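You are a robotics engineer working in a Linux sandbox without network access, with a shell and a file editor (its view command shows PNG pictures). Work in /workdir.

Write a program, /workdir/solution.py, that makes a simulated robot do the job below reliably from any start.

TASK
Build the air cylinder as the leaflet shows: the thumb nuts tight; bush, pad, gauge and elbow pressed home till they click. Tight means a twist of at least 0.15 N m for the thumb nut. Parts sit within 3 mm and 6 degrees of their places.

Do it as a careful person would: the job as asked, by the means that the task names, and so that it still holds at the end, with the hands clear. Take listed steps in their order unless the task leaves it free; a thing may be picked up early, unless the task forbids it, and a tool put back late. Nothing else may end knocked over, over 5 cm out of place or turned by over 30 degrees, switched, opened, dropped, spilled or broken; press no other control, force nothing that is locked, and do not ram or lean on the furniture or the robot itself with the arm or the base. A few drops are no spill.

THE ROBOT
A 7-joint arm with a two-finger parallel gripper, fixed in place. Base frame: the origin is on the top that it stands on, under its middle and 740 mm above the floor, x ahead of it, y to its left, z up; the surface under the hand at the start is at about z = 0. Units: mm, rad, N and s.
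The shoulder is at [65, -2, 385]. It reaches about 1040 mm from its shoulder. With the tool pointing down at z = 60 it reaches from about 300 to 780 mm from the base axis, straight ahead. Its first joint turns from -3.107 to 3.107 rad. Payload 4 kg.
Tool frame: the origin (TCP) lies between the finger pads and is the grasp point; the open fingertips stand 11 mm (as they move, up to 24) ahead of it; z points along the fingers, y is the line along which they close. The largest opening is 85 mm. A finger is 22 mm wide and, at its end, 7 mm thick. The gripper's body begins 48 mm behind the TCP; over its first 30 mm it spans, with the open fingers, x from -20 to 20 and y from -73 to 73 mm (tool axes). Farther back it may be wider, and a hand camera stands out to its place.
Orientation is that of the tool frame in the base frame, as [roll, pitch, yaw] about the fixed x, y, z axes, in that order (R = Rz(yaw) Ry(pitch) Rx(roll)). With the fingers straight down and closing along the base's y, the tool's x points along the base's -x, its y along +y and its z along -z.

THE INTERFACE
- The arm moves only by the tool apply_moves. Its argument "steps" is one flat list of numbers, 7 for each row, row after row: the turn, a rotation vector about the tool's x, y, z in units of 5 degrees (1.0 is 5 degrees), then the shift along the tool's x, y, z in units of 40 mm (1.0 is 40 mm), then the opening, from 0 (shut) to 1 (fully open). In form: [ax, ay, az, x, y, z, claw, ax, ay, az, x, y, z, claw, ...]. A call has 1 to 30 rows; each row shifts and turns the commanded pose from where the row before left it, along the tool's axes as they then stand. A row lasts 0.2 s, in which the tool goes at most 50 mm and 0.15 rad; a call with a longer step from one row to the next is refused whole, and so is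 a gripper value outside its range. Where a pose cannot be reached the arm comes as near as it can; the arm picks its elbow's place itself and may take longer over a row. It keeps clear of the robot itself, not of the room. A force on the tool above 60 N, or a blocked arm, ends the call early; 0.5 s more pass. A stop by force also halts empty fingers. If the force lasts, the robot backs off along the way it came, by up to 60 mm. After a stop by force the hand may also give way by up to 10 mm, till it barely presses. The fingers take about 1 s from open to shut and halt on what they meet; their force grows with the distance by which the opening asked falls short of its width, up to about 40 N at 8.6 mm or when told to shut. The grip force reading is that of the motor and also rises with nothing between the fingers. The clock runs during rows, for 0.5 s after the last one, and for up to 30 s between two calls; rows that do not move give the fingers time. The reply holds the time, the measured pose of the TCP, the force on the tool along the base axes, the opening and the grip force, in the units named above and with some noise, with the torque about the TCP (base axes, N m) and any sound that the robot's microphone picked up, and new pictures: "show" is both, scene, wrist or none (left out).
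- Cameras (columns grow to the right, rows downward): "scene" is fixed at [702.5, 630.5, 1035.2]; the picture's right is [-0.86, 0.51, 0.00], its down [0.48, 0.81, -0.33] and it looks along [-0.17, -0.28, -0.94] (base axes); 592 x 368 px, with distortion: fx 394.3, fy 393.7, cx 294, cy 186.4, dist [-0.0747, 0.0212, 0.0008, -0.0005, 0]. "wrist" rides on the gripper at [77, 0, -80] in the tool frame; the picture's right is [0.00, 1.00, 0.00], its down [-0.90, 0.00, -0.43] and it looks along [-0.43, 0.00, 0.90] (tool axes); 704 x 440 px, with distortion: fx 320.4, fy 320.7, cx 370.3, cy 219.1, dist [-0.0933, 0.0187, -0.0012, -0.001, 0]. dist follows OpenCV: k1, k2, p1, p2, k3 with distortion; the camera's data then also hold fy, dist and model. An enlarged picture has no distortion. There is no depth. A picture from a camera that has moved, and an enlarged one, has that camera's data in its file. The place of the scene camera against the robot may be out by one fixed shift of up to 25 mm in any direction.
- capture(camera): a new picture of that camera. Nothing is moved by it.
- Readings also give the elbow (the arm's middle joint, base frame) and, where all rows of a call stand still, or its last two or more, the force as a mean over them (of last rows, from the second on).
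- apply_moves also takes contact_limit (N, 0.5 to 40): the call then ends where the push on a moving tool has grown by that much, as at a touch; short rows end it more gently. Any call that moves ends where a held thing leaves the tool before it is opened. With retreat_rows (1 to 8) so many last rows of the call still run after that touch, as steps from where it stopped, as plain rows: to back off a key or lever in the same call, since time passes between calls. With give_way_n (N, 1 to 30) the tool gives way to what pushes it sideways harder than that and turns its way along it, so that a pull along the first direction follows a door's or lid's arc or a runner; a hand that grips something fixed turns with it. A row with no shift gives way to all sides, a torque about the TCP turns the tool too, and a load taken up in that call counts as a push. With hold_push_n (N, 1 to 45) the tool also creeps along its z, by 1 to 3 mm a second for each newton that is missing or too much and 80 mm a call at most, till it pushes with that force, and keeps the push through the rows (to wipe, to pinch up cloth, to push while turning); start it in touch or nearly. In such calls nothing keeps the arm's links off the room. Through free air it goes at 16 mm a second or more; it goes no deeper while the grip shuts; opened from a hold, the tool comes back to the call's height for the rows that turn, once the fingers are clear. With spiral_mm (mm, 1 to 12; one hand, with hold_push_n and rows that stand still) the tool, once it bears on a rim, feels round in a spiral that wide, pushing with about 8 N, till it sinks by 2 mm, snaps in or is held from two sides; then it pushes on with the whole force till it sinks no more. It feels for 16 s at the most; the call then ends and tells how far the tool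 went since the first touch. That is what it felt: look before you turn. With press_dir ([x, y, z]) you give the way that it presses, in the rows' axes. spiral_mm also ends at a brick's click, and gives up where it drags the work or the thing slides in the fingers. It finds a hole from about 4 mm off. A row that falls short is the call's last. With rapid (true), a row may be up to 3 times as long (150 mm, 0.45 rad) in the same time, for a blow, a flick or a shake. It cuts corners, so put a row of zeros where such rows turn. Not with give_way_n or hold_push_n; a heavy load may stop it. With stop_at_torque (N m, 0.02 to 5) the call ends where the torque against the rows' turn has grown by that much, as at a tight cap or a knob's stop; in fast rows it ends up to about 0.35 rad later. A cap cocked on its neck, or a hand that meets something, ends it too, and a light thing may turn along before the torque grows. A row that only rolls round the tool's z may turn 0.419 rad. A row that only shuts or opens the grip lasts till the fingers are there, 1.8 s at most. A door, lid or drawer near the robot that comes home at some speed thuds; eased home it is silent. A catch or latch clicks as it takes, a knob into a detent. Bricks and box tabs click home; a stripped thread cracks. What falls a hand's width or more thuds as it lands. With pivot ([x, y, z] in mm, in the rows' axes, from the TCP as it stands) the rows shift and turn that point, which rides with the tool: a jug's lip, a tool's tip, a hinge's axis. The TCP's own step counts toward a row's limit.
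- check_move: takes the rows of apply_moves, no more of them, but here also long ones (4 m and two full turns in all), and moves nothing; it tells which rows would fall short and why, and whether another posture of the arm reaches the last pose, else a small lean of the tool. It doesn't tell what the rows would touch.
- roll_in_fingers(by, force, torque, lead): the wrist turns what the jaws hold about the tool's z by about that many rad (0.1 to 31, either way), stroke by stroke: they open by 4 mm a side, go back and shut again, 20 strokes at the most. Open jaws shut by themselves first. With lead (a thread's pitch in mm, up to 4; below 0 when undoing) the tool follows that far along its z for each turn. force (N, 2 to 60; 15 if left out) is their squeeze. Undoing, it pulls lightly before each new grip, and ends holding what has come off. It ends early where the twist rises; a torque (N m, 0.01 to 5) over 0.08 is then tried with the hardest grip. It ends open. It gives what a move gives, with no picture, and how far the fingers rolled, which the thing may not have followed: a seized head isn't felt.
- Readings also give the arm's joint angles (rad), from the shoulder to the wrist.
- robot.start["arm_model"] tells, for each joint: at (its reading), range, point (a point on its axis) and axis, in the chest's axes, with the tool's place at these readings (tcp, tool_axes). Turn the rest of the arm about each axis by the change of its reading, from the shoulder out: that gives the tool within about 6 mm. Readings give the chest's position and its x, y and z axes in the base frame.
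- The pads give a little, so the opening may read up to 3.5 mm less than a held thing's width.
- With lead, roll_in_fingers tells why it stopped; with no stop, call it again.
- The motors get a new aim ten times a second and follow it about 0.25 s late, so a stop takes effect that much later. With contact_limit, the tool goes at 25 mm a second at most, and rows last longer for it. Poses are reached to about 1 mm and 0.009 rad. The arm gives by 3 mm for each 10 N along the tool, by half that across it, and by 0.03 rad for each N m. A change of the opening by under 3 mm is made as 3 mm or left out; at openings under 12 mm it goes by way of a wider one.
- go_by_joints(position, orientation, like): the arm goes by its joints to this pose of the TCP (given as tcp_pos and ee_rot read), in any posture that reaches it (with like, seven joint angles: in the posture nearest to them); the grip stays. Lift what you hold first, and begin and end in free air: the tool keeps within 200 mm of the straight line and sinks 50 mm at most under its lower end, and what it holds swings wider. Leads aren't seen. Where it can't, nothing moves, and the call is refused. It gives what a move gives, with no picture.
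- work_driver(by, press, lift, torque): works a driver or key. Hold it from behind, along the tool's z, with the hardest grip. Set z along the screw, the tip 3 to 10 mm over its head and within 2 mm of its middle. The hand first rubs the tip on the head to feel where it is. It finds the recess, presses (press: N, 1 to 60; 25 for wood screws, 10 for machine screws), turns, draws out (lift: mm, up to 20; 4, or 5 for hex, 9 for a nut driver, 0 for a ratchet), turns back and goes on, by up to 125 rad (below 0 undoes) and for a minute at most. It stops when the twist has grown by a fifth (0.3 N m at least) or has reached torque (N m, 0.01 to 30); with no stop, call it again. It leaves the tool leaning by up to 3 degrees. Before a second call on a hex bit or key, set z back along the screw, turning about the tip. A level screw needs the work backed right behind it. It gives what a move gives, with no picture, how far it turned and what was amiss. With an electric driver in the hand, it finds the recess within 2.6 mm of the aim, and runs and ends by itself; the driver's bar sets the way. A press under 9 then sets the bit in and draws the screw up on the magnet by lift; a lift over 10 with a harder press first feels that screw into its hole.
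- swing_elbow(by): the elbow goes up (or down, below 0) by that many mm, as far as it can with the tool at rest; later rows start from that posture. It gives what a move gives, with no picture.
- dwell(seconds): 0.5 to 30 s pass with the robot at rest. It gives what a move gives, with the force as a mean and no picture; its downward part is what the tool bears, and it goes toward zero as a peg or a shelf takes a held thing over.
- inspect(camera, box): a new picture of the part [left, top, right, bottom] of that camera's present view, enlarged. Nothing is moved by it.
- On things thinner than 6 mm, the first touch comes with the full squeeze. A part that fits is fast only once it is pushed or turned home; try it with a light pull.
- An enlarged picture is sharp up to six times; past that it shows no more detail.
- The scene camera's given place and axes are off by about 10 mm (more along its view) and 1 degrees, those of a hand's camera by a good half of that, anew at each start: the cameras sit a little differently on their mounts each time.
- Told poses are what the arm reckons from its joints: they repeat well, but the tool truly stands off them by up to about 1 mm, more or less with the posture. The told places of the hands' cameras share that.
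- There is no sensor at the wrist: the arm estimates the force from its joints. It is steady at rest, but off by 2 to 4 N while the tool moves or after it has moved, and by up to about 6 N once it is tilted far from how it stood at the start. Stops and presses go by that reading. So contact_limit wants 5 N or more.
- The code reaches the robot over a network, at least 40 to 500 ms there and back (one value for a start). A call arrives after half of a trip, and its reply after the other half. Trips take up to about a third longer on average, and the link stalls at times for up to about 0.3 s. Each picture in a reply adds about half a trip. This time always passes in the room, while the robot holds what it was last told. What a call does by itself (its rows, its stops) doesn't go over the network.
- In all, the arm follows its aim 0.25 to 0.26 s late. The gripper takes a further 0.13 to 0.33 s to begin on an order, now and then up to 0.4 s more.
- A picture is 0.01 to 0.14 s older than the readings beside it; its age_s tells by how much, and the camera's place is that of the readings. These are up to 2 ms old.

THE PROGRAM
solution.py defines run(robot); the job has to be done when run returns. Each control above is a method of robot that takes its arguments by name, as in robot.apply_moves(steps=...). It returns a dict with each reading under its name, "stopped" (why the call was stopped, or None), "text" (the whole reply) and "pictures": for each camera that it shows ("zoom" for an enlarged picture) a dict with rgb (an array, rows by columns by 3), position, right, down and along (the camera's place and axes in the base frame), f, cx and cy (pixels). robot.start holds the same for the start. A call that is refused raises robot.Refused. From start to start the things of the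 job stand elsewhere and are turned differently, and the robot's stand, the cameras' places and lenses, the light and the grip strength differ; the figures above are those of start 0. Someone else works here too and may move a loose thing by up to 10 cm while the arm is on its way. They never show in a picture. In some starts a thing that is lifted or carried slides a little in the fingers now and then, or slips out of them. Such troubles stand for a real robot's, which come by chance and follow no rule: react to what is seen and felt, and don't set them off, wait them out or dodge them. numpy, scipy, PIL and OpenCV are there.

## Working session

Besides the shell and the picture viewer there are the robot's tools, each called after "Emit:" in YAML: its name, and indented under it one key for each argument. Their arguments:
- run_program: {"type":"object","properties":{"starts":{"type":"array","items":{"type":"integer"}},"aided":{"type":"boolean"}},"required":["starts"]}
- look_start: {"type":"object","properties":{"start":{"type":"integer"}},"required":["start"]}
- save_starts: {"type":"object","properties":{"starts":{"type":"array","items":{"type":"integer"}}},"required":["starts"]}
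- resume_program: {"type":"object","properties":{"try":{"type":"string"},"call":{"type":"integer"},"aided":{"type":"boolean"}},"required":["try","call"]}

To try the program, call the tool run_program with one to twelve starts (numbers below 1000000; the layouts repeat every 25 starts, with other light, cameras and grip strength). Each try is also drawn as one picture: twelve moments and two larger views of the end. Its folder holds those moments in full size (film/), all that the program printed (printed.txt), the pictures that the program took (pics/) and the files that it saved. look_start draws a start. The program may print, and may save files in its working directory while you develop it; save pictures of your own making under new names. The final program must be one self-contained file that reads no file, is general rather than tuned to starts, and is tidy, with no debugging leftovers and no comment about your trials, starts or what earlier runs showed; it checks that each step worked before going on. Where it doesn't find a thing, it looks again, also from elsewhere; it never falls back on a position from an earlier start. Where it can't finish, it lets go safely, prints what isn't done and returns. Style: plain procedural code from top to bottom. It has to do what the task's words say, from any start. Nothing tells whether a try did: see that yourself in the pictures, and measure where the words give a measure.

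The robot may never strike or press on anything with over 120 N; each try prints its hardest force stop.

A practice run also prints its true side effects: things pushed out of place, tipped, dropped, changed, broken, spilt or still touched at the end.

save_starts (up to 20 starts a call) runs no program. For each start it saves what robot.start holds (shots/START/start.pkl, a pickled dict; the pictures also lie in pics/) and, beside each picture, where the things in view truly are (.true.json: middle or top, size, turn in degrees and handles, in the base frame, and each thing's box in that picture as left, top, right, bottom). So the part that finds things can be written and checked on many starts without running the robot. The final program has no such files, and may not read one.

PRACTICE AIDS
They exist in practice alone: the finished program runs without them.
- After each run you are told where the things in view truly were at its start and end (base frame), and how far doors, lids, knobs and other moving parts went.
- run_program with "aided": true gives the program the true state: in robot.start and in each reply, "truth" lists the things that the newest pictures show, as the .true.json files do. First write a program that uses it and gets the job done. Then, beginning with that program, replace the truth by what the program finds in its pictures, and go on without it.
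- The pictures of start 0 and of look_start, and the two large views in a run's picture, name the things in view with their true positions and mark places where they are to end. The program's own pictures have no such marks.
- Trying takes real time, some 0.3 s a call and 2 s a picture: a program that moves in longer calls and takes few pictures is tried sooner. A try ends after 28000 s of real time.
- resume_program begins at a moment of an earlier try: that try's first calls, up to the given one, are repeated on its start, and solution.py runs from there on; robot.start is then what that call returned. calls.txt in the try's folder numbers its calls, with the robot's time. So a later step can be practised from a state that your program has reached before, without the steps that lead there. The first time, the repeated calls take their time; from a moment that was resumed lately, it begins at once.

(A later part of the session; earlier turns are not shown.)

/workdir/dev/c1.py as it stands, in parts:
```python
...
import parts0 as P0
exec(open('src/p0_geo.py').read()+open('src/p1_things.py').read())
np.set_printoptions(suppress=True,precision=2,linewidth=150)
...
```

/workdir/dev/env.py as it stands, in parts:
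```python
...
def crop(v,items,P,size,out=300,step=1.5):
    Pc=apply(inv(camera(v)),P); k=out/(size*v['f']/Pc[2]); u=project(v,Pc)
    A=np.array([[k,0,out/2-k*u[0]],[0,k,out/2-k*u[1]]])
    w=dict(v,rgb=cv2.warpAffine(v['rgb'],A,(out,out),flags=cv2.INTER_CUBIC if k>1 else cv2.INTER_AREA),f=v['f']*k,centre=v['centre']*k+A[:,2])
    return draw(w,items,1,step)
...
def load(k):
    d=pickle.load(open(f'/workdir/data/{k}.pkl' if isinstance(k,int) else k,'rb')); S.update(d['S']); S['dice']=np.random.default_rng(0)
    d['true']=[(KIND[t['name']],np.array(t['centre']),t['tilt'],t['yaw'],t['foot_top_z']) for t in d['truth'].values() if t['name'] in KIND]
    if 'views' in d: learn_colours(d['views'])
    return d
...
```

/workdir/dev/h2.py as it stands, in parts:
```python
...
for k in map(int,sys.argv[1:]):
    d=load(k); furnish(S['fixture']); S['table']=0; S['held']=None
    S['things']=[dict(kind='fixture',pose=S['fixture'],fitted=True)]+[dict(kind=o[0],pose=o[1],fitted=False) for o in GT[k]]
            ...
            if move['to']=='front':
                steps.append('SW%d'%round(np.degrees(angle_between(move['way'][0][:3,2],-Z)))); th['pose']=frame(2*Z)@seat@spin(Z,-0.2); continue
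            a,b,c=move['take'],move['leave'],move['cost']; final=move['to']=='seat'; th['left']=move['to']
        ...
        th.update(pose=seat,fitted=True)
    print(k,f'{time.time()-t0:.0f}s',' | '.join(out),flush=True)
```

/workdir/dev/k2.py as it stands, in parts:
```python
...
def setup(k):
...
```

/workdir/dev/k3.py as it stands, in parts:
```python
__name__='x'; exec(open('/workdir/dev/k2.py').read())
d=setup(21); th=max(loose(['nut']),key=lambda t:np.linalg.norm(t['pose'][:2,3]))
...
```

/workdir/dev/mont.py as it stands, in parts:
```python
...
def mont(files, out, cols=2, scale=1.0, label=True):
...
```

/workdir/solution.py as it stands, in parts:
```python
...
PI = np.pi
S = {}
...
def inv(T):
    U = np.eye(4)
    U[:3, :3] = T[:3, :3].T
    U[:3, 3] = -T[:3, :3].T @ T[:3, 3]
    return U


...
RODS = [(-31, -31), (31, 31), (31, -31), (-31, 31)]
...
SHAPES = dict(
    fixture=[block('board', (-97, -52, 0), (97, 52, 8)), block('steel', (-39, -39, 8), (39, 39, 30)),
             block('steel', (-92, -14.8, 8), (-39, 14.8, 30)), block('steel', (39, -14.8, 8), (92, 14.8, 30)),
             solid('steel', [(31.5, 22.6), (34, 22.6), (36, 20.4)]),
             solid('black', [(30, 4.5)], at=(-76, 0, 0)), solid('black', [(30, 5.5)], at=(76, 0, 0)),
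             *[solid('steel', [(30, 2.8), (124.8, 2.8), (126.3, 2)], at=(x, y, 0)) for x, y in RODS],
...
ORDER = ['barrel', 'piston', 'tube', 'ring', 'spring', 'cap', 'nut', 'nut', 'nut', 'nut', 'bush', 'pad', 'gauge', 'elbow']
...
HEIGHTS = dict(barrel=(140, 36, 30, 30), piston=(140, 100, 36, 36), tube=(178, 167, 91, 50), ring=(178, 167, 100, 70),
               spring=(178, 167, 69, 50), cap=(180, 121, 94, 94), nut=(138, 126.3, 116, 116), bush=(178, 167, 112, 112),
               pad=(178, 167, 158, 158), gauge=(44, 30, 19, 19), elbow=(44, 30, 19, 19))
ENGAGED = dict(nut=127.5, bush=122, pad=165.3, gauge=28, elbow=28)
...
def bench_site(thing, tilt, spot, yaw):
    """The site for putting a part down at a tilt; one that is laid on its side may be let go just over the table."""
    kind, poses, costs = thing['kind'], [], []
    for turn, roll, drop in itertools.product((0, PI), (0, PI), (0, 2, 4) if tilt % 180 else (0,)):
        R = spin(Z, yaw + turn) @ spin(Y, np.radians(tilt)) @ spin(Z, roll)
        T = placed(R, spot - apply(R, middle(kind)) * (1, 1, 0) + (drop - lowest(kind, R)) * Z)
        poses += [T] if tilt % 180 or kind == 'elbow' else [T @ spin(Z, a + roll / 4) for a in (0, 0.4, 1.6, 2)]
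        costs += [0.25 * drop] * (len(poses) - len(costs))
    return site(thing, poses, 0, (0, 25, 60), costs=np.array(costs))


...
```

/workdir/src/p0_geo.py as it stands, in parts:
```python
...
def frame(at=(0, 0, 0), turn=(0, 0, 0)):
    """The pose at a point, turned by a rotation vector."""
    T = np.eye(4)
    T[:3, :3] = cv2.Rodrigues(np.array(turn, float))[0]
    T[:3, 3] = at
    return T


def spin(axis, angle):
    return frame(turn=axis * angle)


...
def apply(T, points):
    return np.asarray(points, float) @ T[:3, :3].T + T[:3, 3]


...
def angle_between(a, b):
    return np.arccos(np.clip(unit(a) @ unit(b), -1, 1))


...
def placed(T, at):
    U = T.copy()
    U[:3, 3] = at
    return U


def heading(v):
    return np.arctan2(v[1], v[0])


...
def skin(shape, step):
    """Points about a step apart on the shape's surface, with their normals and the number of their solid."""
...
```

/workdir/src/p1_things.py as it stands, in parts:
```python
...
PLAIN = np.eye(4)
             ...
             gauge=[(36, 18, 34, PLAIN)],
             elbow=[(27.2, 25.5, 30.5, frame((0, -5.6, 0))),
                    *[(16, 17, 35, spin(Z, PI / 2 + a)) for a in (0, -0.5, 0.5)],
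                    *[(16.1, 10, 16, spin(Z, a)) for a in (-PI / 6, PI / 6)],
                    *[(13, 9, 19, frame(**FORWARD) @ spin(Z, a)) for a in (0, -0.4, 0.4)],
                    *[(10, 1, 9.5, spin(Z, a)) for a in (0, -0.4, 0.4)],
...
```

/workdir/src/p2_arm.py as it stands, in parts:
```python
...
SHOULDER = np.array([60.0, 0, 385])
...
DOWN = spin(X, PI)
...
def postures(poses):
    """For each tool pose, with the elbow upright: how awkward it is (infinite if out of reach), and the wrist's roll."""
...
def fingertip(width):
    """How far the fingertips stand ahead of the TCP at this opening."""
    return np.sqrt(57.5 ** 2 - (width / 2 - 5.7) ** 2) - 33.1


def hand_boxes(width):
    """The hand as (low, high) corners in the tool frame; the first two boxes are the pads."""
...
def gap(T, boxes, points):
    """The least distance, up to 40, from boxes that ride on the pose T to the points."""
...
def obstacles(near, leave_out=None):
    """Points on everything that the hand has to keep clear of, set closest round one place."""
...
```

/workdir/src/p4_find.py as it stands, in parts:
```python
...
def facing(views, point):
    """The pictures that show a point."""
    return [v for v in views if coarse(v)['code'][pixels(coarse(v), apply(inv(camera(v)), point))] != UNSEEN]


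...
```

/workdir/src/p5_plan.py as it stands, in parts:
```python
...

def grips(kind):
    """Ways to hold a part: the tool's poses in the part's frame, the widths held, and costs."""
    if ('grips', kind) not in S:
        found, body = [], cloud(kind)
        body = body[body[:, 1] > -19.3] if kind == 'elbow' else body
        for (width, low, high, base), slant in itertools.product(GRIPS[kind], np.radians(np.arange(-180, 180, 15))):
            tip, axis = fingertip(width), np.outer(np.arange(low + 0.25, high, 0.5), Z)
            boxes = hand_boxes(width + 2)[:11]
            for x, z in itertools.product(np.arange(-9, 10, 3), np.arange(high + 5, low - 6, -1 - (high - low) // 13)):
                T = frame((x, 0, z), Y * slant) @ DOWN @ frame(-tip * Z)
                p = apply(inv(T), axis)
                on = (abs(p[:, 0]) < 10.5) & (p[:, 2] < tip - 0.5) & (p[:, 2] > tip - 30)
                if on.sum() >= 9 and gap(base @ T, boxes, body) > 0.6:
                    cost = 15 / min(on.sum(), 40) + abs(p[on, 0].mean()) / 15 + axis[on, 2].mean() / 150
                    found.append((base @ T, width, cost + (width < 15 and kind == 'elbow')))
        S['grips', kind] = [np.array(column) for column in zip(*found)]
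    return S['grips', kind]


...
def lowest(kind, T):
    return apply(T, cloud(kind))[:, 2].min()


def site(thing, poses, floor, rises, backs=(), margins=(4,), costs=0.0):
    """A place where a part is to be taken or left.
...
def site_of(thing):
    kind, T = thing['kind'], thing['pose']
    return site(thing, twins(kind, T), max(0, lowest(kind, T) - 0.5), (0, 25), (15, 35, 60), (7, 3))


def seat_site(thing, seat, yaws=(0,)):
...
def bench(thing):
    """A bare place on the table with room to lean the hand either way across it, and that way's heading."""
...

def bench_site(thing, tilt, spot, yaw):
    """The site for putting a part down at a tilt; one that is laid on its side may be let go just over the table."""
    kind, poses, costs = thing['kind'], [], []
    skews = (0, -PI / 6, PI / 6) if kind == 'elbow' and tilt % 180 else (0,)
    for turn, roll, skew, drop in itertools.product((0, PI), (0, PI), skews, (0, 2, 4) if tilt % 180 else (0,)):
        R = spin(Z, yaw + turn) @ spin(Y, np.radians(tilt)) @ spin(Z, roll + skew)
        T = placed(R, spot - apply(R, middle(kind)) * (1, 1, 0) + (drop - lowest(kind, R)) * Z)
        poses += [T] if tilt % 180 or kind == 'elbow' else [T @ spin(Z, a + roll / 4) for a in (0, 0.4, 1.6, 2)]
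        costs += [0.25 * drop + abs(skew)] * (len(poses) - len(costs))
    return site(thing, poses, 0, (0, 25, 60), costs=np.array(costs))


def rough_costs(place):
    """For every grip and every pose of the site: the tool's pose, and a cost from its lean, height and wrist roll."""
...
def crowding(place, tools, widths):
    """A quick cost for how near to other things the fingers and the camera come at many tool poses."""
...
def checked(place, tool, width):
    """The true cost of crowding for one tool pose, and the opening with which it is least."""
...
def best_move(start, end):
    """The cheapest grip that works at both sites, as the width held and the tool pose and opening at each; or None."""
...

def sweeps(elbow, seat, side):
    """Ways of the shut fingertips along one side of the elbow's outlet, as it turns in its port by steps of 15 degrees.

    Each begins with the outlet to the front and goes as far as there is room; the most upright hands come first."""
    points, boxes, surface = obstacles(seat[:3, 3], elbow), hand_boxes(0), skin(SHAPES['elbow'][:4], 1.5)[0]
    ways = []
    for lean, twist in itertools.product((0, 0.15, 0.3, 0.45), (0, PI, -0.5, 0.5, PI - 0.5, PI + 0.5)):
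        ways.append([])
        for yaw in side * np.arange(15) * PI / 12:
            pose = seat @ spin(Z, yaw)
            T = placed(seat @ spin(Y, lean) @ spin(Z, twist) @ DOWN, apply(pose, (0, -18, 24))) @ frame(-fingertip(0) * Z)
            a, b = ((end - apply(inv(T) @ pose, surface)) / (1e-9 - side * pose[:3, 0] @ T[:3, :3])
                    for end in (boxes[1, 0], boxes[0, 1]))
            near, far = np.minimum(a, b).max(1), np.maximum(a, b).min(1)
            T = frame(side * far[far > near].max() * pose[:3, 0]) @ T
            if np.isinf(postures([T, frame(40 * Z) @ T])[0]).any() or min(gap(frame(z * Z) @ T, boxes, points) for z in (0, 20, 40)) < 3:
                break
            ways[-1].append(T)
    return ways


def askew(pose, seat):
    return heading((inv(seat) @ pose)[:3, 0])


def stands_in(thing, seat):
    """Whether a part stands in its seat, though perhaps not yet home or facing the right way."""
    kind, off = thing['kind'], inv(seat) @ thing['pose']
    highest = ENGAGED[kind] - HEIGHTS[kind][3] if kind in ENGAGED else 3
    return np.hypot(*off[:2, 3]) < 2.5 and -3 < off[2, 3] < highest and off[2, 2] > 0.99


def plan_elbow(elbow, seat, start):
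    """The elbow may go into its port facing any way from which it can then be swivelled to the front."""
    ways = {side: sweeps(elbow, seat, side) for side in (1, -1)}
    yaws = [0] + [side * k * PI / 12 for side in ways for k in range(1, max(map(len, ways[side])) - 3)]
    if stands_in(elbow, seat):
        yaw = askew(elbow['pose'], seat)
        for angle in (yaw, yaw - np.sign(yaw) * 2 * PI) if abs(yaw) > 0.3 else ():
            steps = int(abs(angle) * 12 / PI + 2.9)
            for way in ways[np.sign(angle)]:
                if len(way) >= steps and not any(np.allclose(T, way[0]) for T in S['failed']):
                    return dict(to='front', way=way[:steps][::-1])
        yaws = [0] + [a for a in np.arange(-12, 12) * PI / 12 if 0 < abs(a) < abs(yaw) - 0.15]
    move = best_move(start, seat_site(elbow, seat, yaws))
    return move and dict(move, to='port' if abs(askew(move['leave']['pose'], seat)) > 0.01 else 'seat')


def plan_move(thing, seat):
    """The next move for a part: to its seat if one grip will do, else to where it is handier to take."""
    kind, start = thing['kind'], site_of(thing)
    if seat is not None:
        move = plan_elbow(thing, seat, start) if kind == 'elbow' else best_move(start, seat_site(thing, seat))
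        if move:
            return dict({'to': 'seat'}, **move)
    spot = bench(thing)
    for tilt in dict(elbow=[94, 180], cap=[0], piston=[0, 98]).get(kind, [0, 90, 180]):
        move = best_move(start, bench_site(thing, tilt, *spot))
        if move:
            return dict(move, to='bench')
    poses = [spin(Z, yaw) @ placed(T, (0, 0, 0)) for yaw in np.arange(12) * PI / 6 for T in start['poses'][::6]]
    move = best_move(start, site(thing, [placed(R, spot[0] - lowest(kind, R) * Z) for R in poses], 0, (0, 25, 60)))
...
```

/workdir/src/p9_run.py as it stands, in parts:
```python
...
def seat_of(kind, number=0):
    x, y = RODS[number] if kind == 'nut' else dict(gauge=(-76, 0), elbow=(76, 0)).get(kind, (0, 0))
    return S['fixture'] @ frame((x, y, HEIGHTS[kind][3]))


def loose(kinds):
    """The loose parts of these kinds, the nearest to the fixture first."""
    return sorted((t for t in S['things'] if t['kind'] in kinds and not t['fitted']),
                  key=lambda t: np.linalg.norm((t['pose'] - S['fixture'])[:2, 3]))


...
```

View /tmp/m.png

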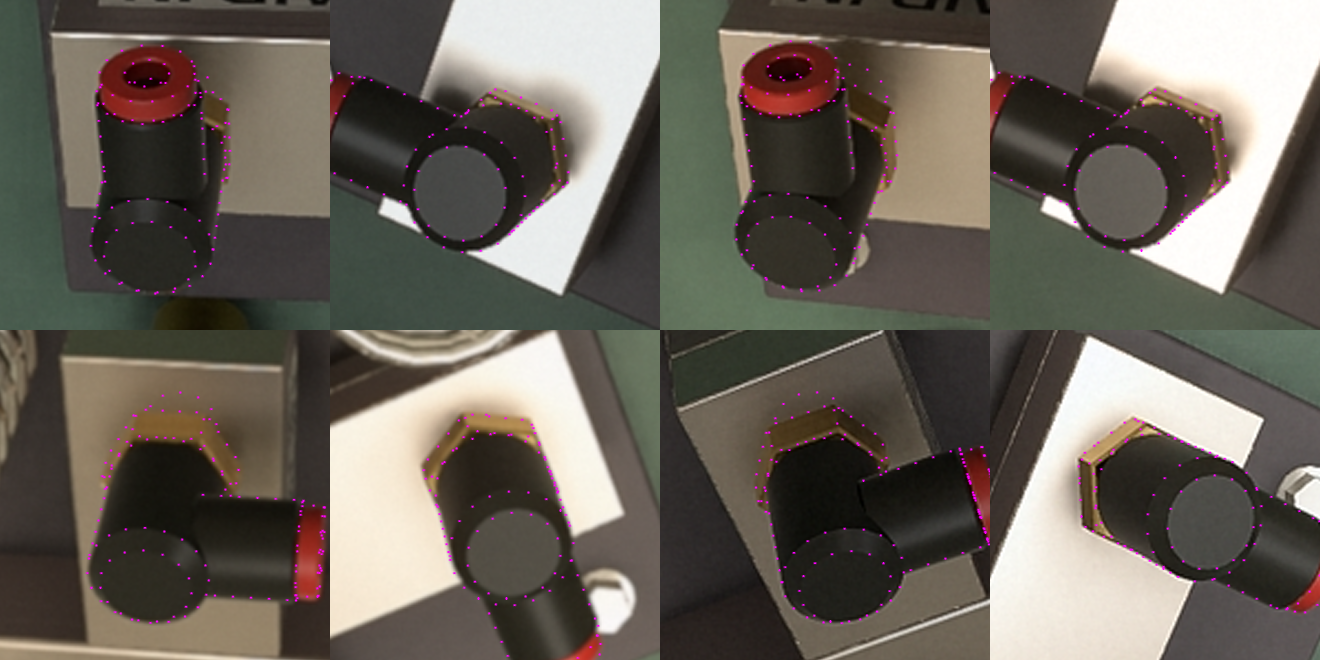

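```bash
cd /workdir && python3 - <<'E'
def sub(p,a,b,n=1):
    s=open(p).read(); assert s.count(a)>=1,(p,a); s=s.replace(a,b,n); open(p,'w').write(s)
p='src/p1_things.py'
sub(p,"                    *[(16.1, 10, 16, spin(Z, a)) for a in (-PI / 6, PI / 6)],\n","")
sub(p,"elbow=[(27.2, 25.5, 30.5, frame((0, -5.6, 0))),","elbow=[(27.2, 25.5, 30.5, frame((0, -5.6, 0))), (18.6, 10, 16, PLAIN),")
p='src/p5_plan.py'
sub(p,"""    skews = (0, -PI / 6, PI / 6) if kind == 'elbow' and tilt % 180 else (0,)
    for turn, roll, skew, drop in itertools.product((0, PI), (0, PI), skews, (0, 2, 4) if tilt % 180 else (0,)):
        R = spin(Z, yaw + turn) @ spin(Y, np.radians(tilt)) @ spin(Z, roll + skew)
""","""    for turn, roll, drop in itertools.product((0, PI), (0, PI), (0, 2, 4) if tilt % 180 else (0,)):
        R = spin(Z, yaw + turn) @ spin(Y, np.radians(tilt)) @ spin(Z, roll)
""")
sub(p,"costs += [0.25 * drop + abs(skew)] *","costs += [0.25 * drop] *")
s=open(p).read(); a=s.index("    ways = []\n    for lean, twist"); b=s.index("def askew")
s=s[:a]+"""    leans = [(0, 0), *itertools.product((0.15, 0.3, 0.5, 0.7), np.arange(-2, 3) * PI / 4)]
    ways = []
    for (lean, bearing), twist in itertools.product(leans, np.arange(4) * PI / 2):
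        hand = seat @ spin(Z, bearing) @ spin(Y, lean) @ spin(Z, twist) @ DOWN
        ways.append([])
        for yaw in side * np.arange(15) * PI / 12:
            pose = seat @ spin(Z, yaw)
            T = placed(hand, apply(pose, (0, -18, 24 - 9 * lean))) @ frame(-fingertip(0) * Z)
            push = 1e-9 - side * pose[:3, 0] @ T[:3, :3]
            a, b = ((end - apply(inv(T) @ pose, surface)) / push for end in (boxes[1, 0], boxes[0, 1]))
            near, far = np.minimum(a, b).max(1), np.maximum(a, b)
            touched = far[np.where(far.min(1) > near, far.min(1), -np.inf).argmax()]
            T = frame(side * touched.min() * pose[:3, 0]) @ T
            if (abs(push[touched.argmin()]) < 0.55 or np.isinf(postures([T, frame(40 * Z) @ T])[0]).any()
                    or min(gap(frame(rise * Z) @ T, boxes, points) for rise in (0, 20, 40)) < 3):
                break
            ways[-1].append(T)
    return ways


"""+s[b:]
open(p,'w').write(s)
E
time python3 /tmp/a.py 8 15 19 22 2>&1 | cut -c1-700
```

```text
8 seat [ 617.83 -226.01   19.55] base in fixture [-479.14 -232.55  385.45] sweeps [[2, 0, 0, 0, 0, 10, 0, 0, 7, 8, 7, 8, 13, 0, 0, 0, 1, 8, 1, 8, 0, 0, 0, 11, 0, 9, 0, 0, 8, 2, 8, 2, 14, 5, 10, 5, 1, 1, 1, 1, 0, 0, 0, 4, 0, 5, 0, 2, 7, 1, 7, 1, 0, 0, 0, 0, 0, 0, 0, 0, 0, 0, 0, 0, 0, 4, 0, 4, 0, 0, 0, 0, 0, 0, 0, 0, 0, 0, 0, 0, 0, 0, 0, 0], [0, 0, 0, 0, 0, 0, 0, 0, 0, 0, 0, 0, 1, 0, 0, 0, 0, 0, 0, 0, 0, 0, 0, 0, 0, 0, 0, 0, 0, 0, 0, 0, 2, 0, 0, 0, 0, 0, 0, 0, 0, 0, 0, 0, 0, 0, 0, 0, 1, 0, 1, 0, 0, 0, 0, 0, 0, 0, 0, 0, 0, 0, 0, 0, 0, 0, 0, 0, 1, 0, 1, 0, 0, 0, 0, 0, 0, 0, 0, 0, 0, 0, 0, 0]]
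  up [-1.   0.  -0.1] grips 207 -105:4/0 -90:4/0 -75:13/0 -60:18/0 -45:18/0 -30:18/0 -15:8/0 0:4/0 45:4/0 60:8/0 75:18/0 90:18/0 105:18/4 120:8/5 135:4/4
  up [ 1.   0.  -0.1] grips 121 -180:18/0 -135:18/0 -120:18/0 -105:18/0 -90:18/0 -75:18/2 -60:13/8 -45:4/4 -30:4/4 90:4/0 105:8/0 120:18/0 135:18/0 150:18/0 165:18/0
15 seat [453.94 173.73  19.91] base in fixture [469.83 173.99 385.09] sweeps [[2, 0, 0, 0, 0, 10, 0, 1, 7, 0, 7, 8, 0, 0, 0, 0, 0, 0, 0, 0, 0, 0, 0, 0, 0, 9, 0, 1, 8, 2, 8, 2, 0, 0, 0, 0, 0, 0, 0, 0, 0, 0, 0, 4, 0, 5, 0, 2, 7, 1, 7, 1, 9, 4, 0, 4, 0, 0, 0, 0, 0, 0, 0, 0, 0, 4, 0, 4, 0, 0, 0, 0, 0, 0, 0, 0, 0, 0, 0, 0, 0, 0, 0, 0], [0, 0, 0, 0, 0, 0, 0, 0, 0, 0, 0, 0, 0, 0, 0, 0, 0, 0, 0, 0, 0, 0, 0, 0, 0, 0, 0, 0, 0, 0, 0, 0, 0, 0, 0, 0, 0, 0, 0, 0, 0, 0, 0, 0, 0, 0, 0, 0, 1, 0, 1, 0, 9, 0, 0, 0, 0, 0, 0, 0, 0, 0, 0, 0, 0, 0, 0, 0, 1, 0, 1, 0, 0, 1, 0, 1, 0, 0, 0, 0, 0, 0, 0, 0]]
  up [-1.   0.  -0.1] grips 266 -180:12/5 -165:1/0 -150:2/0 -135:11/5 -120:14/8 -105:6/0 -90:8/0 -75:16/0 -60:21/0 -45:22/0 -30:21/0 -15:11/0 0:1/0 45:1/0 60:11/0 75:21/0 90:22/0 105:21/4 120:21/9 135:8/6 150:1/0 165:14/8
  up [ 1.   0.  -0.1] grips 289 -180:5/0 -165:4/0 -150:4/0 -135:4/0 -120:4/0 -105:14/0 -90:15/0 -75:15/2 -60:15/8 -45:15/8 -30:15/8 -15:15/7 0:12/2 15:1/0 30:1/0 45:5/0 60:14/7 75:15/0 90:15/0 105:15/0 120:15/0 135:15/0 150:15/0 165:10/0
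19 seat [645.37 226.9   19.72] base in fixture [-508.93 -228.05  385.28] sweeps [[2, 0, 0, 0, 0, 10, 0, 0, 7, 8, 7, 8, 13, 0, 0, 0, 1, 8, 1, 8, 0, 0, 0, 11, 0, 9, 0, 0, 8, 2, 8, 2, 0, 0, 0, 0, 0, 0, 0, 0, 0, 0, 0, 4, 0, 5, 0, 2, 0, 1, 0, 1, 0, 0, 0, 0, 0, 0, 0, 0, 0, 0, 0, 0, 0, 4, 0, 4, 0, 0, 0, 0, 0, 0, 0, 0, 0, 0, 0, 0, 0, 0, 0, 0], [0, 0, 0, 0, 0, 0, 0, 0, 0, 0, 0, 0, 1, 0, 0, 0, 0, 0, 0, 0, 0, 0, 0, 0, 0, 0, 0, 0, 0, 0, 0, 0, 2, 0, 0, 0, 0, 0, 0, 0, 0, 0, 0, 0, 0, 0, 0, 0, 1, 0, 1, 0, 0, 0, 0, 0, 0, 0, 0, 0, 0, 0, 0, 0, 0, 0, 0, 0, 0, 0, 0, 0, 0, 0, 0, 0, 0, 0, 0, 0, 0, 0, 0, 0]]
  up [-1.   0.  -0.1] grips 242 -90:1/0 -75:5/0 -60:15/0 -45:15/0 -30:15/0 -15:5/0 45:1/0 60:5/0 75:15/0 90:14/0 105:15/4 120:5/3
  up [ 1.   0.  -0.1] grips 153 -180:17/0 -165:2/0 -150:1/0 -135:17/0 -120:18/0 -105:18/0 -90:17/0 -75:17/2 -60:7/3 -45:2/2 90:3/0 105:7/0 120:17/0 135:18/0 150:18/0 165:17/0
22 seat [453.3  272.66  20.53] base in fixture [469.17 272.85 384.47] sweeps [[2, 0, 0, 0, 0, 10, 0, 1, 7, 0, 7, 8, 4, 0, 0, 0, 0, 0, 0, 0, 0, 0, 0, 0, 0, 9, 0, 1, 8, 2, 8, 2, 0, 0, 0, 0, 0, 0, 0, 0, 0, 0, 0, 4, 0, 5, 0, 2, 7, 1, 7, 1, 10, 4, 0, 4, 0, 0, 0, 0, 0, 0, 0, 0, 0, 4, 0, 4, 0, 0, 0, 0, 3, 3, 0, 3, 0, 0, 0, 0, 0, 0, 0, 0], [0, 0, 0, 0, 0, 0, 0, 0, 0, 0, 0, 0, 1, 0, 0, 0, 0, 0, 0, 0, 0, 0, 0, 0, 0, 0, 0, 0, 0, 0, 0, 0, 0, 0, 0, 0, 0, 0, 0, 0, 0, 0, 0, 0, 0, 0, 0, 0, 1, 0, 1, 0, 15, 0, 0, 0, 0, 0, 0, 0, 0, 0, 0, 0, 0, 0, 0, 0, 1, 0, 1, 0, 0, 1, 0, 1, 0, 0, 0, 0, 0, 0, 0, 0]]
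  up [-1.   0.  -0.1] grips 310 -180:11/5 -165:15/7 -150:2/0 -135:2/0 -120:14/8 -105:11/0 -90:8/0 -75:16/0 -60:21/0 -45:22/0 -30:21/0 -15:11/0 0:11/0 60:10/0 75:11/0 90:21/0 105:21/4 120:21/9 135:21/12 150:12/9 165:8/6
  up [ 1.   0.  -0.1] grips 163 -180:11/0 -165:10/0 -150:6/0 -135:6/0 -120:10/0 -105:10/0 -90:20/0 -75:20/1 -60:21/6 -45:21/12 -30:21/11 -15:21/9 0:21/12 15:21/12 30:1/0 45:1/0 60:20/8 75:21/0 90:21/0 105:21/0 120:21/0 135:21/0 150:21/0 165:11/0
real	0m43.893s
user	0m41.340s
sys	0m0.257s
```

```bash
cd /workdir && python3 - <<'E'
def sub(p,a,b,n=1):
    s=open(p).read(); assert s.count(a)>=1,(p,a); s=s.replace(a,b,n); open(p,'w').write(s)
p='src/p5_plan.py'
sub(p,"    leans = [(0, 0), *itertools.product((0.15, 0.3, 0.5, 0.7), np.arange(-2, 3) * PI / 4)]\n","")
sub(p,"for (lean, bearing), twist in itertools.product(leans, np.arange(4) * PI / 2):","for lean, bearing, twist in itertools.product((0.15, 0.3, 0.43), (0, -PI / 2, -0.5, 0.5), np.arange(4) * PI / 2):")
sub(p,"(0, -18, 24 - 9 * lean)","(0, -18, 23.5)")
E
cat > /tmp/c.py <<'E'
__name__='x'
exec(open('/workdir/dev/k2.py').read())
for k in map(int,sys.argv[1:]):
    d=setup(k); rods=list(RODS)
    for kind in ORDER[:-1]:
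        th=next(t for t in S['things'] if t['kind']==kind and not t['fitted']); xy=rods.pop(0) if kind=='nut' else dict(gauge=(-76,0),elbow=(76,0)).get(kind,(0,0))
        th.update(pose=S['fixture']@frame((*xy,HEIGHTS[kind][3])),fitted=True)
    th=loose(['elbow'])[0]; seat=seat_of('elbow')
    print(k,[max(len(w) for w in sweeps(th,seat,s)) for s in (1,-1)])
    holds,widths,own=grips('elbow')
    spot=bench(th); b=bench_site(th,94,*spot)
    pl=seat_site(th,seat,np.arange(-12,12)*PI/12); t1,c1=rough_costs(pl)
    for i in (0,3,6,9):
        th['pose']=b['poses'][i]; st=site_of(th); t0,c0=rough_costs(st); g=np.flatnonzero(np.isfinite(c0[:,0])&np.isfinite(c1.min(1)))
        cr=crowding(st,t0[g,0],widths[g])
        print(' up',th['pose'][2,:3].round(1),[(widths[j],int(np.degrees(angle_between(t0[j,0][:3,2],-Z))),np.isfinite(c),np.isfinite(checked(st,t0[j,0],widths[j])[0])) for j,c in zip(g,cr)].__repr__().replace('np.float64','').replace('np.True_','1').replace('np.False_','0').replace(' ',''))
        m=best_move(st,pl); print('   ',m and (m['cost'],np.degrees(askew(m['leave']['pose'],seat))))
E
python3 /tmp/c.py 15 | cut -c1-900
```

```text
15 [10, 4]
 up [-1.   0.  -0.1] [((27.2),34,1,1),((27.2),34,1,1),((27.2),34,1,1),((27.2),34,1,1),((27.2),34,1,1),((27.2),49,1,1),((27.2),49,1,1),((27.2),49,1,1),((27.2),64,0,0),((27.2),64,0,0),((27.2),64,0,0),((27.2),64,0,0),((27.2),64,0,0),((27.2),64,0,0),((18.6),34,1,1),((18.6),34,1,1),((18.6),34,1,1),((18.6),34,1,1),((18.6),49,1,1),((10.0),34,1,1),((10.0),40,1,1),((10.0),40,1,1)]
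    (np.float64(6.618277215436834), np.float64(105.0))
 up [ 1.   0.  -0.1] [((27.2),49,1,1),((27.2),49,1,1),((27.2),49,1,1),((27.2),34,1,1),((27.2),34,1,1),((27.2),34,1,1),((27.2),34,1,1),((27.2),34,1,1),((18.6),49,1,1),((18.6),34,1,1),((18.6),34,1,1),((18.6),34,1,1),((18.6),34,1,1),((10.0),34,1,1),((10.0),40,1,1),((10.0),40,1,1)]
    (np.float64(6.035024613315203), np.float64(8.407198934208801e-19))
 up [-1.   0.  -0.1] [((27.2),34,1,1),((27.2),34,1,1),((27.2),34,1,1),((27.2),34,1,1),((27.2),34,1,1),((27.2),49,1,1),((27.2),49,1,1),((27.2),49,1,1),((27.2),64,0,0),((27.2),64,0,0),((27.2),64,0,0),((27.2),64,0,0),((18.6),34,1,1),((18.6),34,1,1),((18.6),34,1,1),((18.6),34,1,1),((18.6),49,1,1),((10.0),34,1,1),((10.0),40,1,1),((10.0),40,1,0)]
    (np.float64(6.61924075023809), np.float64(105.0))
 up [ 1.   0.  -0.1] [((27.2),49,1,1),((27.2),49,1,1),((27.2),49,1,1),((27.2),34,1,1),((27.2),34,1,1),((27.2),34,1,1),((27.2),34,1,1),((27.2),34,1,1),((18.6),49,1,1),((18.6),34,1,1),((18.6),34,1,1),((18.6),34,1,1),((18.6),34,1,1),((10.0),34,1,1),((10.0),40,1,1)]
    (np.float64(6.012959290156299), np.float64(8.407198934208801e-19))
```

```bash
cd /workdir && python3 - <<'E'
def sub(p,a,b,n=1):
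    s=open(p).read(); assert s.count(a)>=1,(p,a); s=s.replace(a,b,n); open(p,'w').write(s)
p='src/p5_plan.py'
sub(p,"def bench_site(thing, tilt, spot, yaw):","def bench_site(thing, tilt, spot, yaw, rolls=(0, PI)):")
sub(p,"itertools.product((0, PI), (0, PI), (0, 2, 4)","itertools.product((0, PI), rolls, (0, 2, 4)")
s=open(p).read(); a=s.index("def sweeps")
s=s[:a]+'''def askew(pose, seat):
    return heading((inv(seat) @ pose)[:3, 0])


def stands_in(thing, seat):
    """Whether a part stands in its seat, though perhaps not yet home or facing the right way."""
    kind, off = thing['kind'], inv(seat) @ thing['pose']
    highest = ENGAGED[kind] - HEIGHTS[kind][3] if kind in ENGAGED else 3
    return np.hypot(*off[:2, 3]) < 2.5 and -3 < off[2, 3] < highest and off[2, 2] > 0.99


def beside_outlet(hand, pose, side, points):
    """The pose in which the shut fingertips, turned as given, touch one side of the elbow's outlet; None without room."""
    if 'outlet' not in S:
        S['outlet'] = skin(SHAPES['elbow'][:4], 1.5)[0]
    boxes, T = hand_boxes(0), placed(hand, apply(pose, (0, -18, 23.5))) @ frame(-fingertip(0) * Z)
    push = 1e-9 - side * pose[:3, 0] @ T[:3, :3]
    a, b = ((end - apply(inv(T) @ pose, S['outlet'])) / push for end in (boxes[1, 0], boxes[0, 1]))
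    near, far = np.minimum(a, b).max(1), np.maximum(a, b)
    last = far[np.where(far.min(1) > near, far.min(1), -np.inf).argmax()]
    way = [frame(side * last.min() * pose[:3, 0] + rise * Z) @ T for rise in (0, 20, 40)]
    fine = abs(push[last.argmin()]) > 0.55 and postures(way)[0].max() < 1 and all(gap(T, boxes, points) > 2 for T in way)
    return way[0] if fine else None


def swivel_stroke(elbow, seat, yaw):
    """The longest way along which the fingertips can push the outlet of the elbow in its port from a yaw to the front."""
    side, points, longest = np.sign(yaw), obstacles(seat[:3, 3], elbow), []
    poses = [seat @ spin(Z, side * k * PI / 12) for k in range(int(abs(yaw) * 12 / PI + 1.7), -1, -1)]
    for lean, bearing, twist in itertools.product((0.15, 0.3, 0.43), (0, -0.6, 0.6, -PI / 2), np.arange(4) * PI / 2):
        hand = seat @ spin(Z, bearing) @ spin(Y, lean) @ spin(Z, twist) @ DOWN
        way = list(itertools.takewhile(lambda T: T is not None, (beside_outlet(hand, pose, side, points) for pose in poses)))
        if len(way) > max(2, len(longest)) and not any(np.allclose(T, way[0]) for T in S['failed']):
            longest = way
        if len(longest) == len(poses):
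            break
    return longest


def port_site(elbow, seat):
    """The elbow may go into its port facing any way from which it can then be brought to the front."""
    if 'yaws' not in S:
        S['yaws'] = [0, -PI / 12, PI / 12] + [yaw for side in (1, -1) for yaw in itertools.takewhile(
            lambda yaw: swivel_stroke(elbow, seat, yaw), side * np.arange(2, 13) * PI / 12)]
    if stands_in(elbow, seat):
        off = abs(askew(elbow['pose'], seat))
        return seat_site(elbow, seat, [0] + [yaw for yaw in np.arange(-12, 12) * PI / 12 if 0 < abs(yaw) < off - 0.15])
    return seat_site(elbow, seat, S['yaws'])


def handy_rolls(elbow, port, spot):
    """The sides on which the elbow can lie at a spot so that one grip takes it from there into its port."""
    pose, rolls = elbow['pose'], []
    for roll in (0, PI):
        elbow['pose'] = bench_site(elbow, 94, *spot, [roll])['poses'][0]
        rolls += [roll] if best_move(site_of(elbow), port) else []
    elbow['pose'] = pose
    return rolls or [0, PI]


def plan_move(thing, seat):
    """The next move for a part: to its seat if one grip will do, else to where it is handier to take."""
    kind, start, end, rolls = thing['kind'], site_of(thing), None, (0, PI)
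    if seat is not None:
        yaw = askew(thing['pose'], seat)
        way = kind == 'elbow' and stands_in(thing, seat) and abs(yaw) > 0.3 and swivel_stroke(thing, seat, yaw)
        if way:
            return dict(to='front', way=way)
        end = port_site(thing, seat) if kind == 'elbow' else seat_site(thing, seat)
        move = best_move(start, end)
        if move:
            return dict(move, to='port' if kind == 'elbow' and abs(askew(move['leave']['pose'], seat)) > 0.01 else 'seat')
    spot = bench(thing)
    if kind == 'elbow' and end is not None:
        rolls = handy_rolls(thing, end, spot)
    for tilt in dict(elbow=[94, 180], cap=[0], piston=[0, 98]).get(kind, [0, 90, 180]):
        move = best_move(start, bench_site(thing, tilt, *spot, rolls if tilt == 94 else (0, PI)))
        if move:
            return dict(move, to='bench')
    poses = [spin(Z, yaw) @ placed(T, (0, 0, 0)) for yaw in np.arange(12) * PI / 6 for T in start['poses'][::6]]
    move = best_move(start, site(thing, [placed(R, spot[0] - lowest(kind, R) * Z) for R in poses], 0, (0, 25, 60)))
    return move and dict(move, to='bench')
'''
s=s.replace("def bench_site(thing, tilt, spot, yaw, rolls=(0, PI)):","def bench_site(thing, tilt, spot, yaw, rolls):")
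open(p,'w').write(s)
p='dev/h2.py'
sub(p,"steps.append('SW%d'%round(np.degrees(angle_between(move['way'][0][:3,2],-Z)))); th['pose']=frame(2*Z)@seat@spin(Z,-0.2); continue",
 "y=askew(th['pose'],seat); y=np.sign(y)*(int(abs(y)*12/PI+1.7)-len(move['way'])+1)*PI/12+0.08*np.sign(y); steps.append('SW%d(%d)'%(round(np.degrees(angle_between(move['way'][0][:3,2],-Z))),np.degrees(y))); th['pose']=frame(2*Z)@seat@spin(Z,y); continue")
sub(p,"    d=load(k);","    S.pop('yaws',None); d=load(k);")
sub(p,"' | '.join(out),","' | '.join(out),'yaws',np.degrees([min(S.get('yaws',[0])),max(S.get('yaws',[0]))]).round(),")
E
(ONLY=elbow python3 dev/h2.py 0 1 2 3 4 5 6 7 8 9 10 11 > /tmp/h_a.txt 2>&1 &) ; ONLY=elbow python3 dev/h2.py 12 13 14 15 16 18 19 20 21 22 23 24 > /tmp/h_b.txt 2>&1; sleep 20; cat /tmp/h_a.txt /tmp/h_b.txt
```

```text
0 11s elbow 7>11B94:2.8 49>45:5.6 yaws [-30. 180.]
1 3s elbow 45>41B94:3.8 49>45:4.7 yaws [-30. 180.]
2 2s elbow 19>4B94:2.0 34>60:5.8 yaws [-15. 120.]
3 3s elbow 30>30B180:2.6 45>41B94:3.8 34>60P105:6.5 SW9(4) 15>15:2.2 yaws [-30. 180.]
4 2s elbow 6>16B94:2.6 64>30:4.8 yaws [-30. 180.]
5 4s elbow 15>15B180:2.7 45>41B94:3.8 34>60P105:6.5 SW9(4) 15>15:2.2 yaws [-30. 180.]
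6 2s elbow 15>15B180:1.7 45>41B94:3.8 64>30:6.2 yaws [-15. 120.]
7 4s elbow 8>4B94:1.8 64>30:4.8 yaws [-30. 180.]
8 6s elbow 40>45B180:3.9 45>41B94:3.8 64>30P-30:6.4 SW17(-4) 15>15:2.2 yaws [-30. 180.]
9 4s elbow 45>41B94:3.7 64>30P-30:6.3 SW17(-4) 15>15:2.2 yaws [-30. 180.]
10 5s elbow 14>4B94:4.7 49>45:4.7 yaws [-30. 180.]
11 2s elbow 7>4B94:2.2 64>30:4.8 yaws [-30. 180.]
12 12s elbow 22>19B94:4.2 41>45B180:3.7 45>41B94:3.7 64>30P-30:6.3 SW17(-4) 15>15:2.2 yaws [-30. 180.]
13 3s elbow FAIL[-70 -17  19]r475 yaws [-30. 180.]
14 4s elbow 8>8B98:2.2 8>4B94:1.7 64>30P-30:6.3 SW17(-4) 15>15:2.2 yaws [-30. 180.]
15 2s elbow 39>30B94:4.0 34>60:6.0 yaws [-15. 120.]
16 2s elbow 65>30:6.4 yaws [-30. 180.]
18 3s elbow FAIL[277 174  11]r938 yaws [-30. 180.]
19 5s elbow 32>32B95:5.1 39>60B180:4.9 45>41B94:3.8 34>60P105:6.5 SW9(4) 15>15:2.2 yaws [-30. 180.]
20 3s elbow 7>7B93:1.8 7>16B94:2.0 64>30P-30:6.3 SW17(-4) 15>15:2.2 yaws [-30. 180.]
21 5s elbow 29>41B94:3.2 64>30P-30:6.3 SW17(-4) 15>15:2.2 yaws [-30. 180.]
22 5s elbow 45>41B94:3.6 34>60P105:6.6 SW9(4) 0>0:3.1 yaws [-30. 180.]
23 4s elbow 19>19B94:2.7 64>30:4.8 yaws [-30. 180.]
24 3s elbow 33>41B94:3.3 64>30:4.9 yaws [-30. 180.]
```

```bash
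cd /workdir && python3 - <<'E'
def sub(p,a,b,n=1):
    s=open(p).read(); assert s.count(a)>=1,(p,a); s=s.replace(a,b,n); open(p,'w').write(s)
p='src/p5_plan.py'
sub(p,"def bench_site(thing, tilt, spot, yaw, rolls):","def bench_site(thing, tilt, spot, yaw, lies=LIES):")
sub(p,"for turn, roll, drop in itertools.product((0, PI), rolls, (0, 2, 4)","for (turn, roll), drop in itertools.product(lies, (0, 2, 4)")
sub(p,"def grips(kind):","LIES = [(0, 0), (0, PI), (PI, 0), (PI, PI)]\n\n\ndef grips(kind):")
s=open(p).read(); a=s.index("def handy_rolls"); b=s.index("def plan_move")
s=s[:a]+'''def handy_lies(elbow, port, spot):
    """The ways in which the elbow can lie at a spot so that one grip takes it from there into its port."""
    pose, lies = elbow['pose'], []
    for lie in LIES:
        elbow['pose'] = bench_site(elbow, 94, *spot, [lie])['poses'][0]
        lies += [lie] if best_move(site_of(elbow), port) else []
    elbow['pose'] = pose
    return lies or LIES


'''+s[b:]
open(p,'w').write(s)
sub(p,"kind, start, end, rolls = thing['kind'], site_of(thing), None, (0, PI)","kind, start, end = thing['kind'], site_of(thing), None")
sub(p,"""    spot = bench(thing)
    if kind == 'elbow' and end is not None:
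        rolls = handy_rolls(thing, end, spot)
""","""    spots_ = [bench(thing) for _ in range(3 if kind == 'elbow' and end else 1)]
    lies, spot = max(((handy_lies(thing, end, spot) if len(spots_) > 1 else LIES, spot) for spot in spots_), key=lambda o: len(o[0]))
""")
sub(p,"bench_site(thing, tilt, *spot, rolls if tilt == 94 else (0, PI)))","bench_site(thing, tilt, *spot, lies if tilt == 94 and lies else LIES))")
sub(p,"    return lies or LIES","    return lies")
E
cat > /tmp/d.py <<'E'
__name__='x'
exec(open('/workdir/dev/k2.py').read())
ims=[]
for k,kind,far in ((13,'elbow',0),(5,'nut',0),(18,'elbow',1),(21,'nut',1)):
    d=setup(k)
    th=max(loose([kind]),key=lambda t:np.linalg.norm(t['pose'][:2,3])) if far else loose([kind])[0]
    print(k,kind,(inv(S['fixture'])@th['pose'])[:3].round(2),'base',apply(inv(S['fixture']),SHOULDER))
    vs=facing(d['views'],th['pose'][:3,3])
    ims+=[crop(v,[(SHAPES[kind],th['pose'])],th['pose'][:3,3],150,340,3) for v in (vs*2)[:2]]
mont(ims,'/tmp/m.png',4)
E
python3 /tmp/d.py; ONLY=elbow python3 dev/h2.py 8 12 14 20
```

```text
13 elbow [[  0.08  -0.95   0.29 -70.89]
 [ -0.04  -0.29  -0.96 -17.79]
 [  1.     0.06  -0.06  19.2 ]] base [-469.28 -215.68  385.12]
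5 nut [[  1.    -0.02  -0.   -55.  ]
 [  0.02   1.    -0.    28.14]
 [  0.     0.     1.     9.76]] base [-460.73 -277.35  385.76]
18 elbow [[  0.04  -0.48   0.88 277.65]
 [ -0.13  -0.87  -0.47 174.11]
 [  0.99  -0.09  -0.1   11.52]] base [-510.52 -227.42  385.44]
21 nut [[  0.7   -0.71   0.   271.69]
 [  0.71   0.7    0.   262.04]
 [ -0.    -0.     1.     0.24]] base [-477.68 -235.06  385.24]
8 12s elbow 8>4B94:2.7 64>30P-30:6.4 SW17(-4) 15>15:2.2 yaws [-30. 180.]
12 4s elbow 22>19B94:4.3 64>30P-30:6.3 SW17(-4) 15>15:2.2 yaws [-30. 180.]
14 4s elbow 8>4B94:2.1 64>30P-30:6.3 SW17(-4) 15>15:2.2 yaws [-30. 180.]
20 4s elbow 15>11B94:2.9 64>30P-30:6.4 SW17(-4) 15>15:2.2 yaws [-30. 180.]
```

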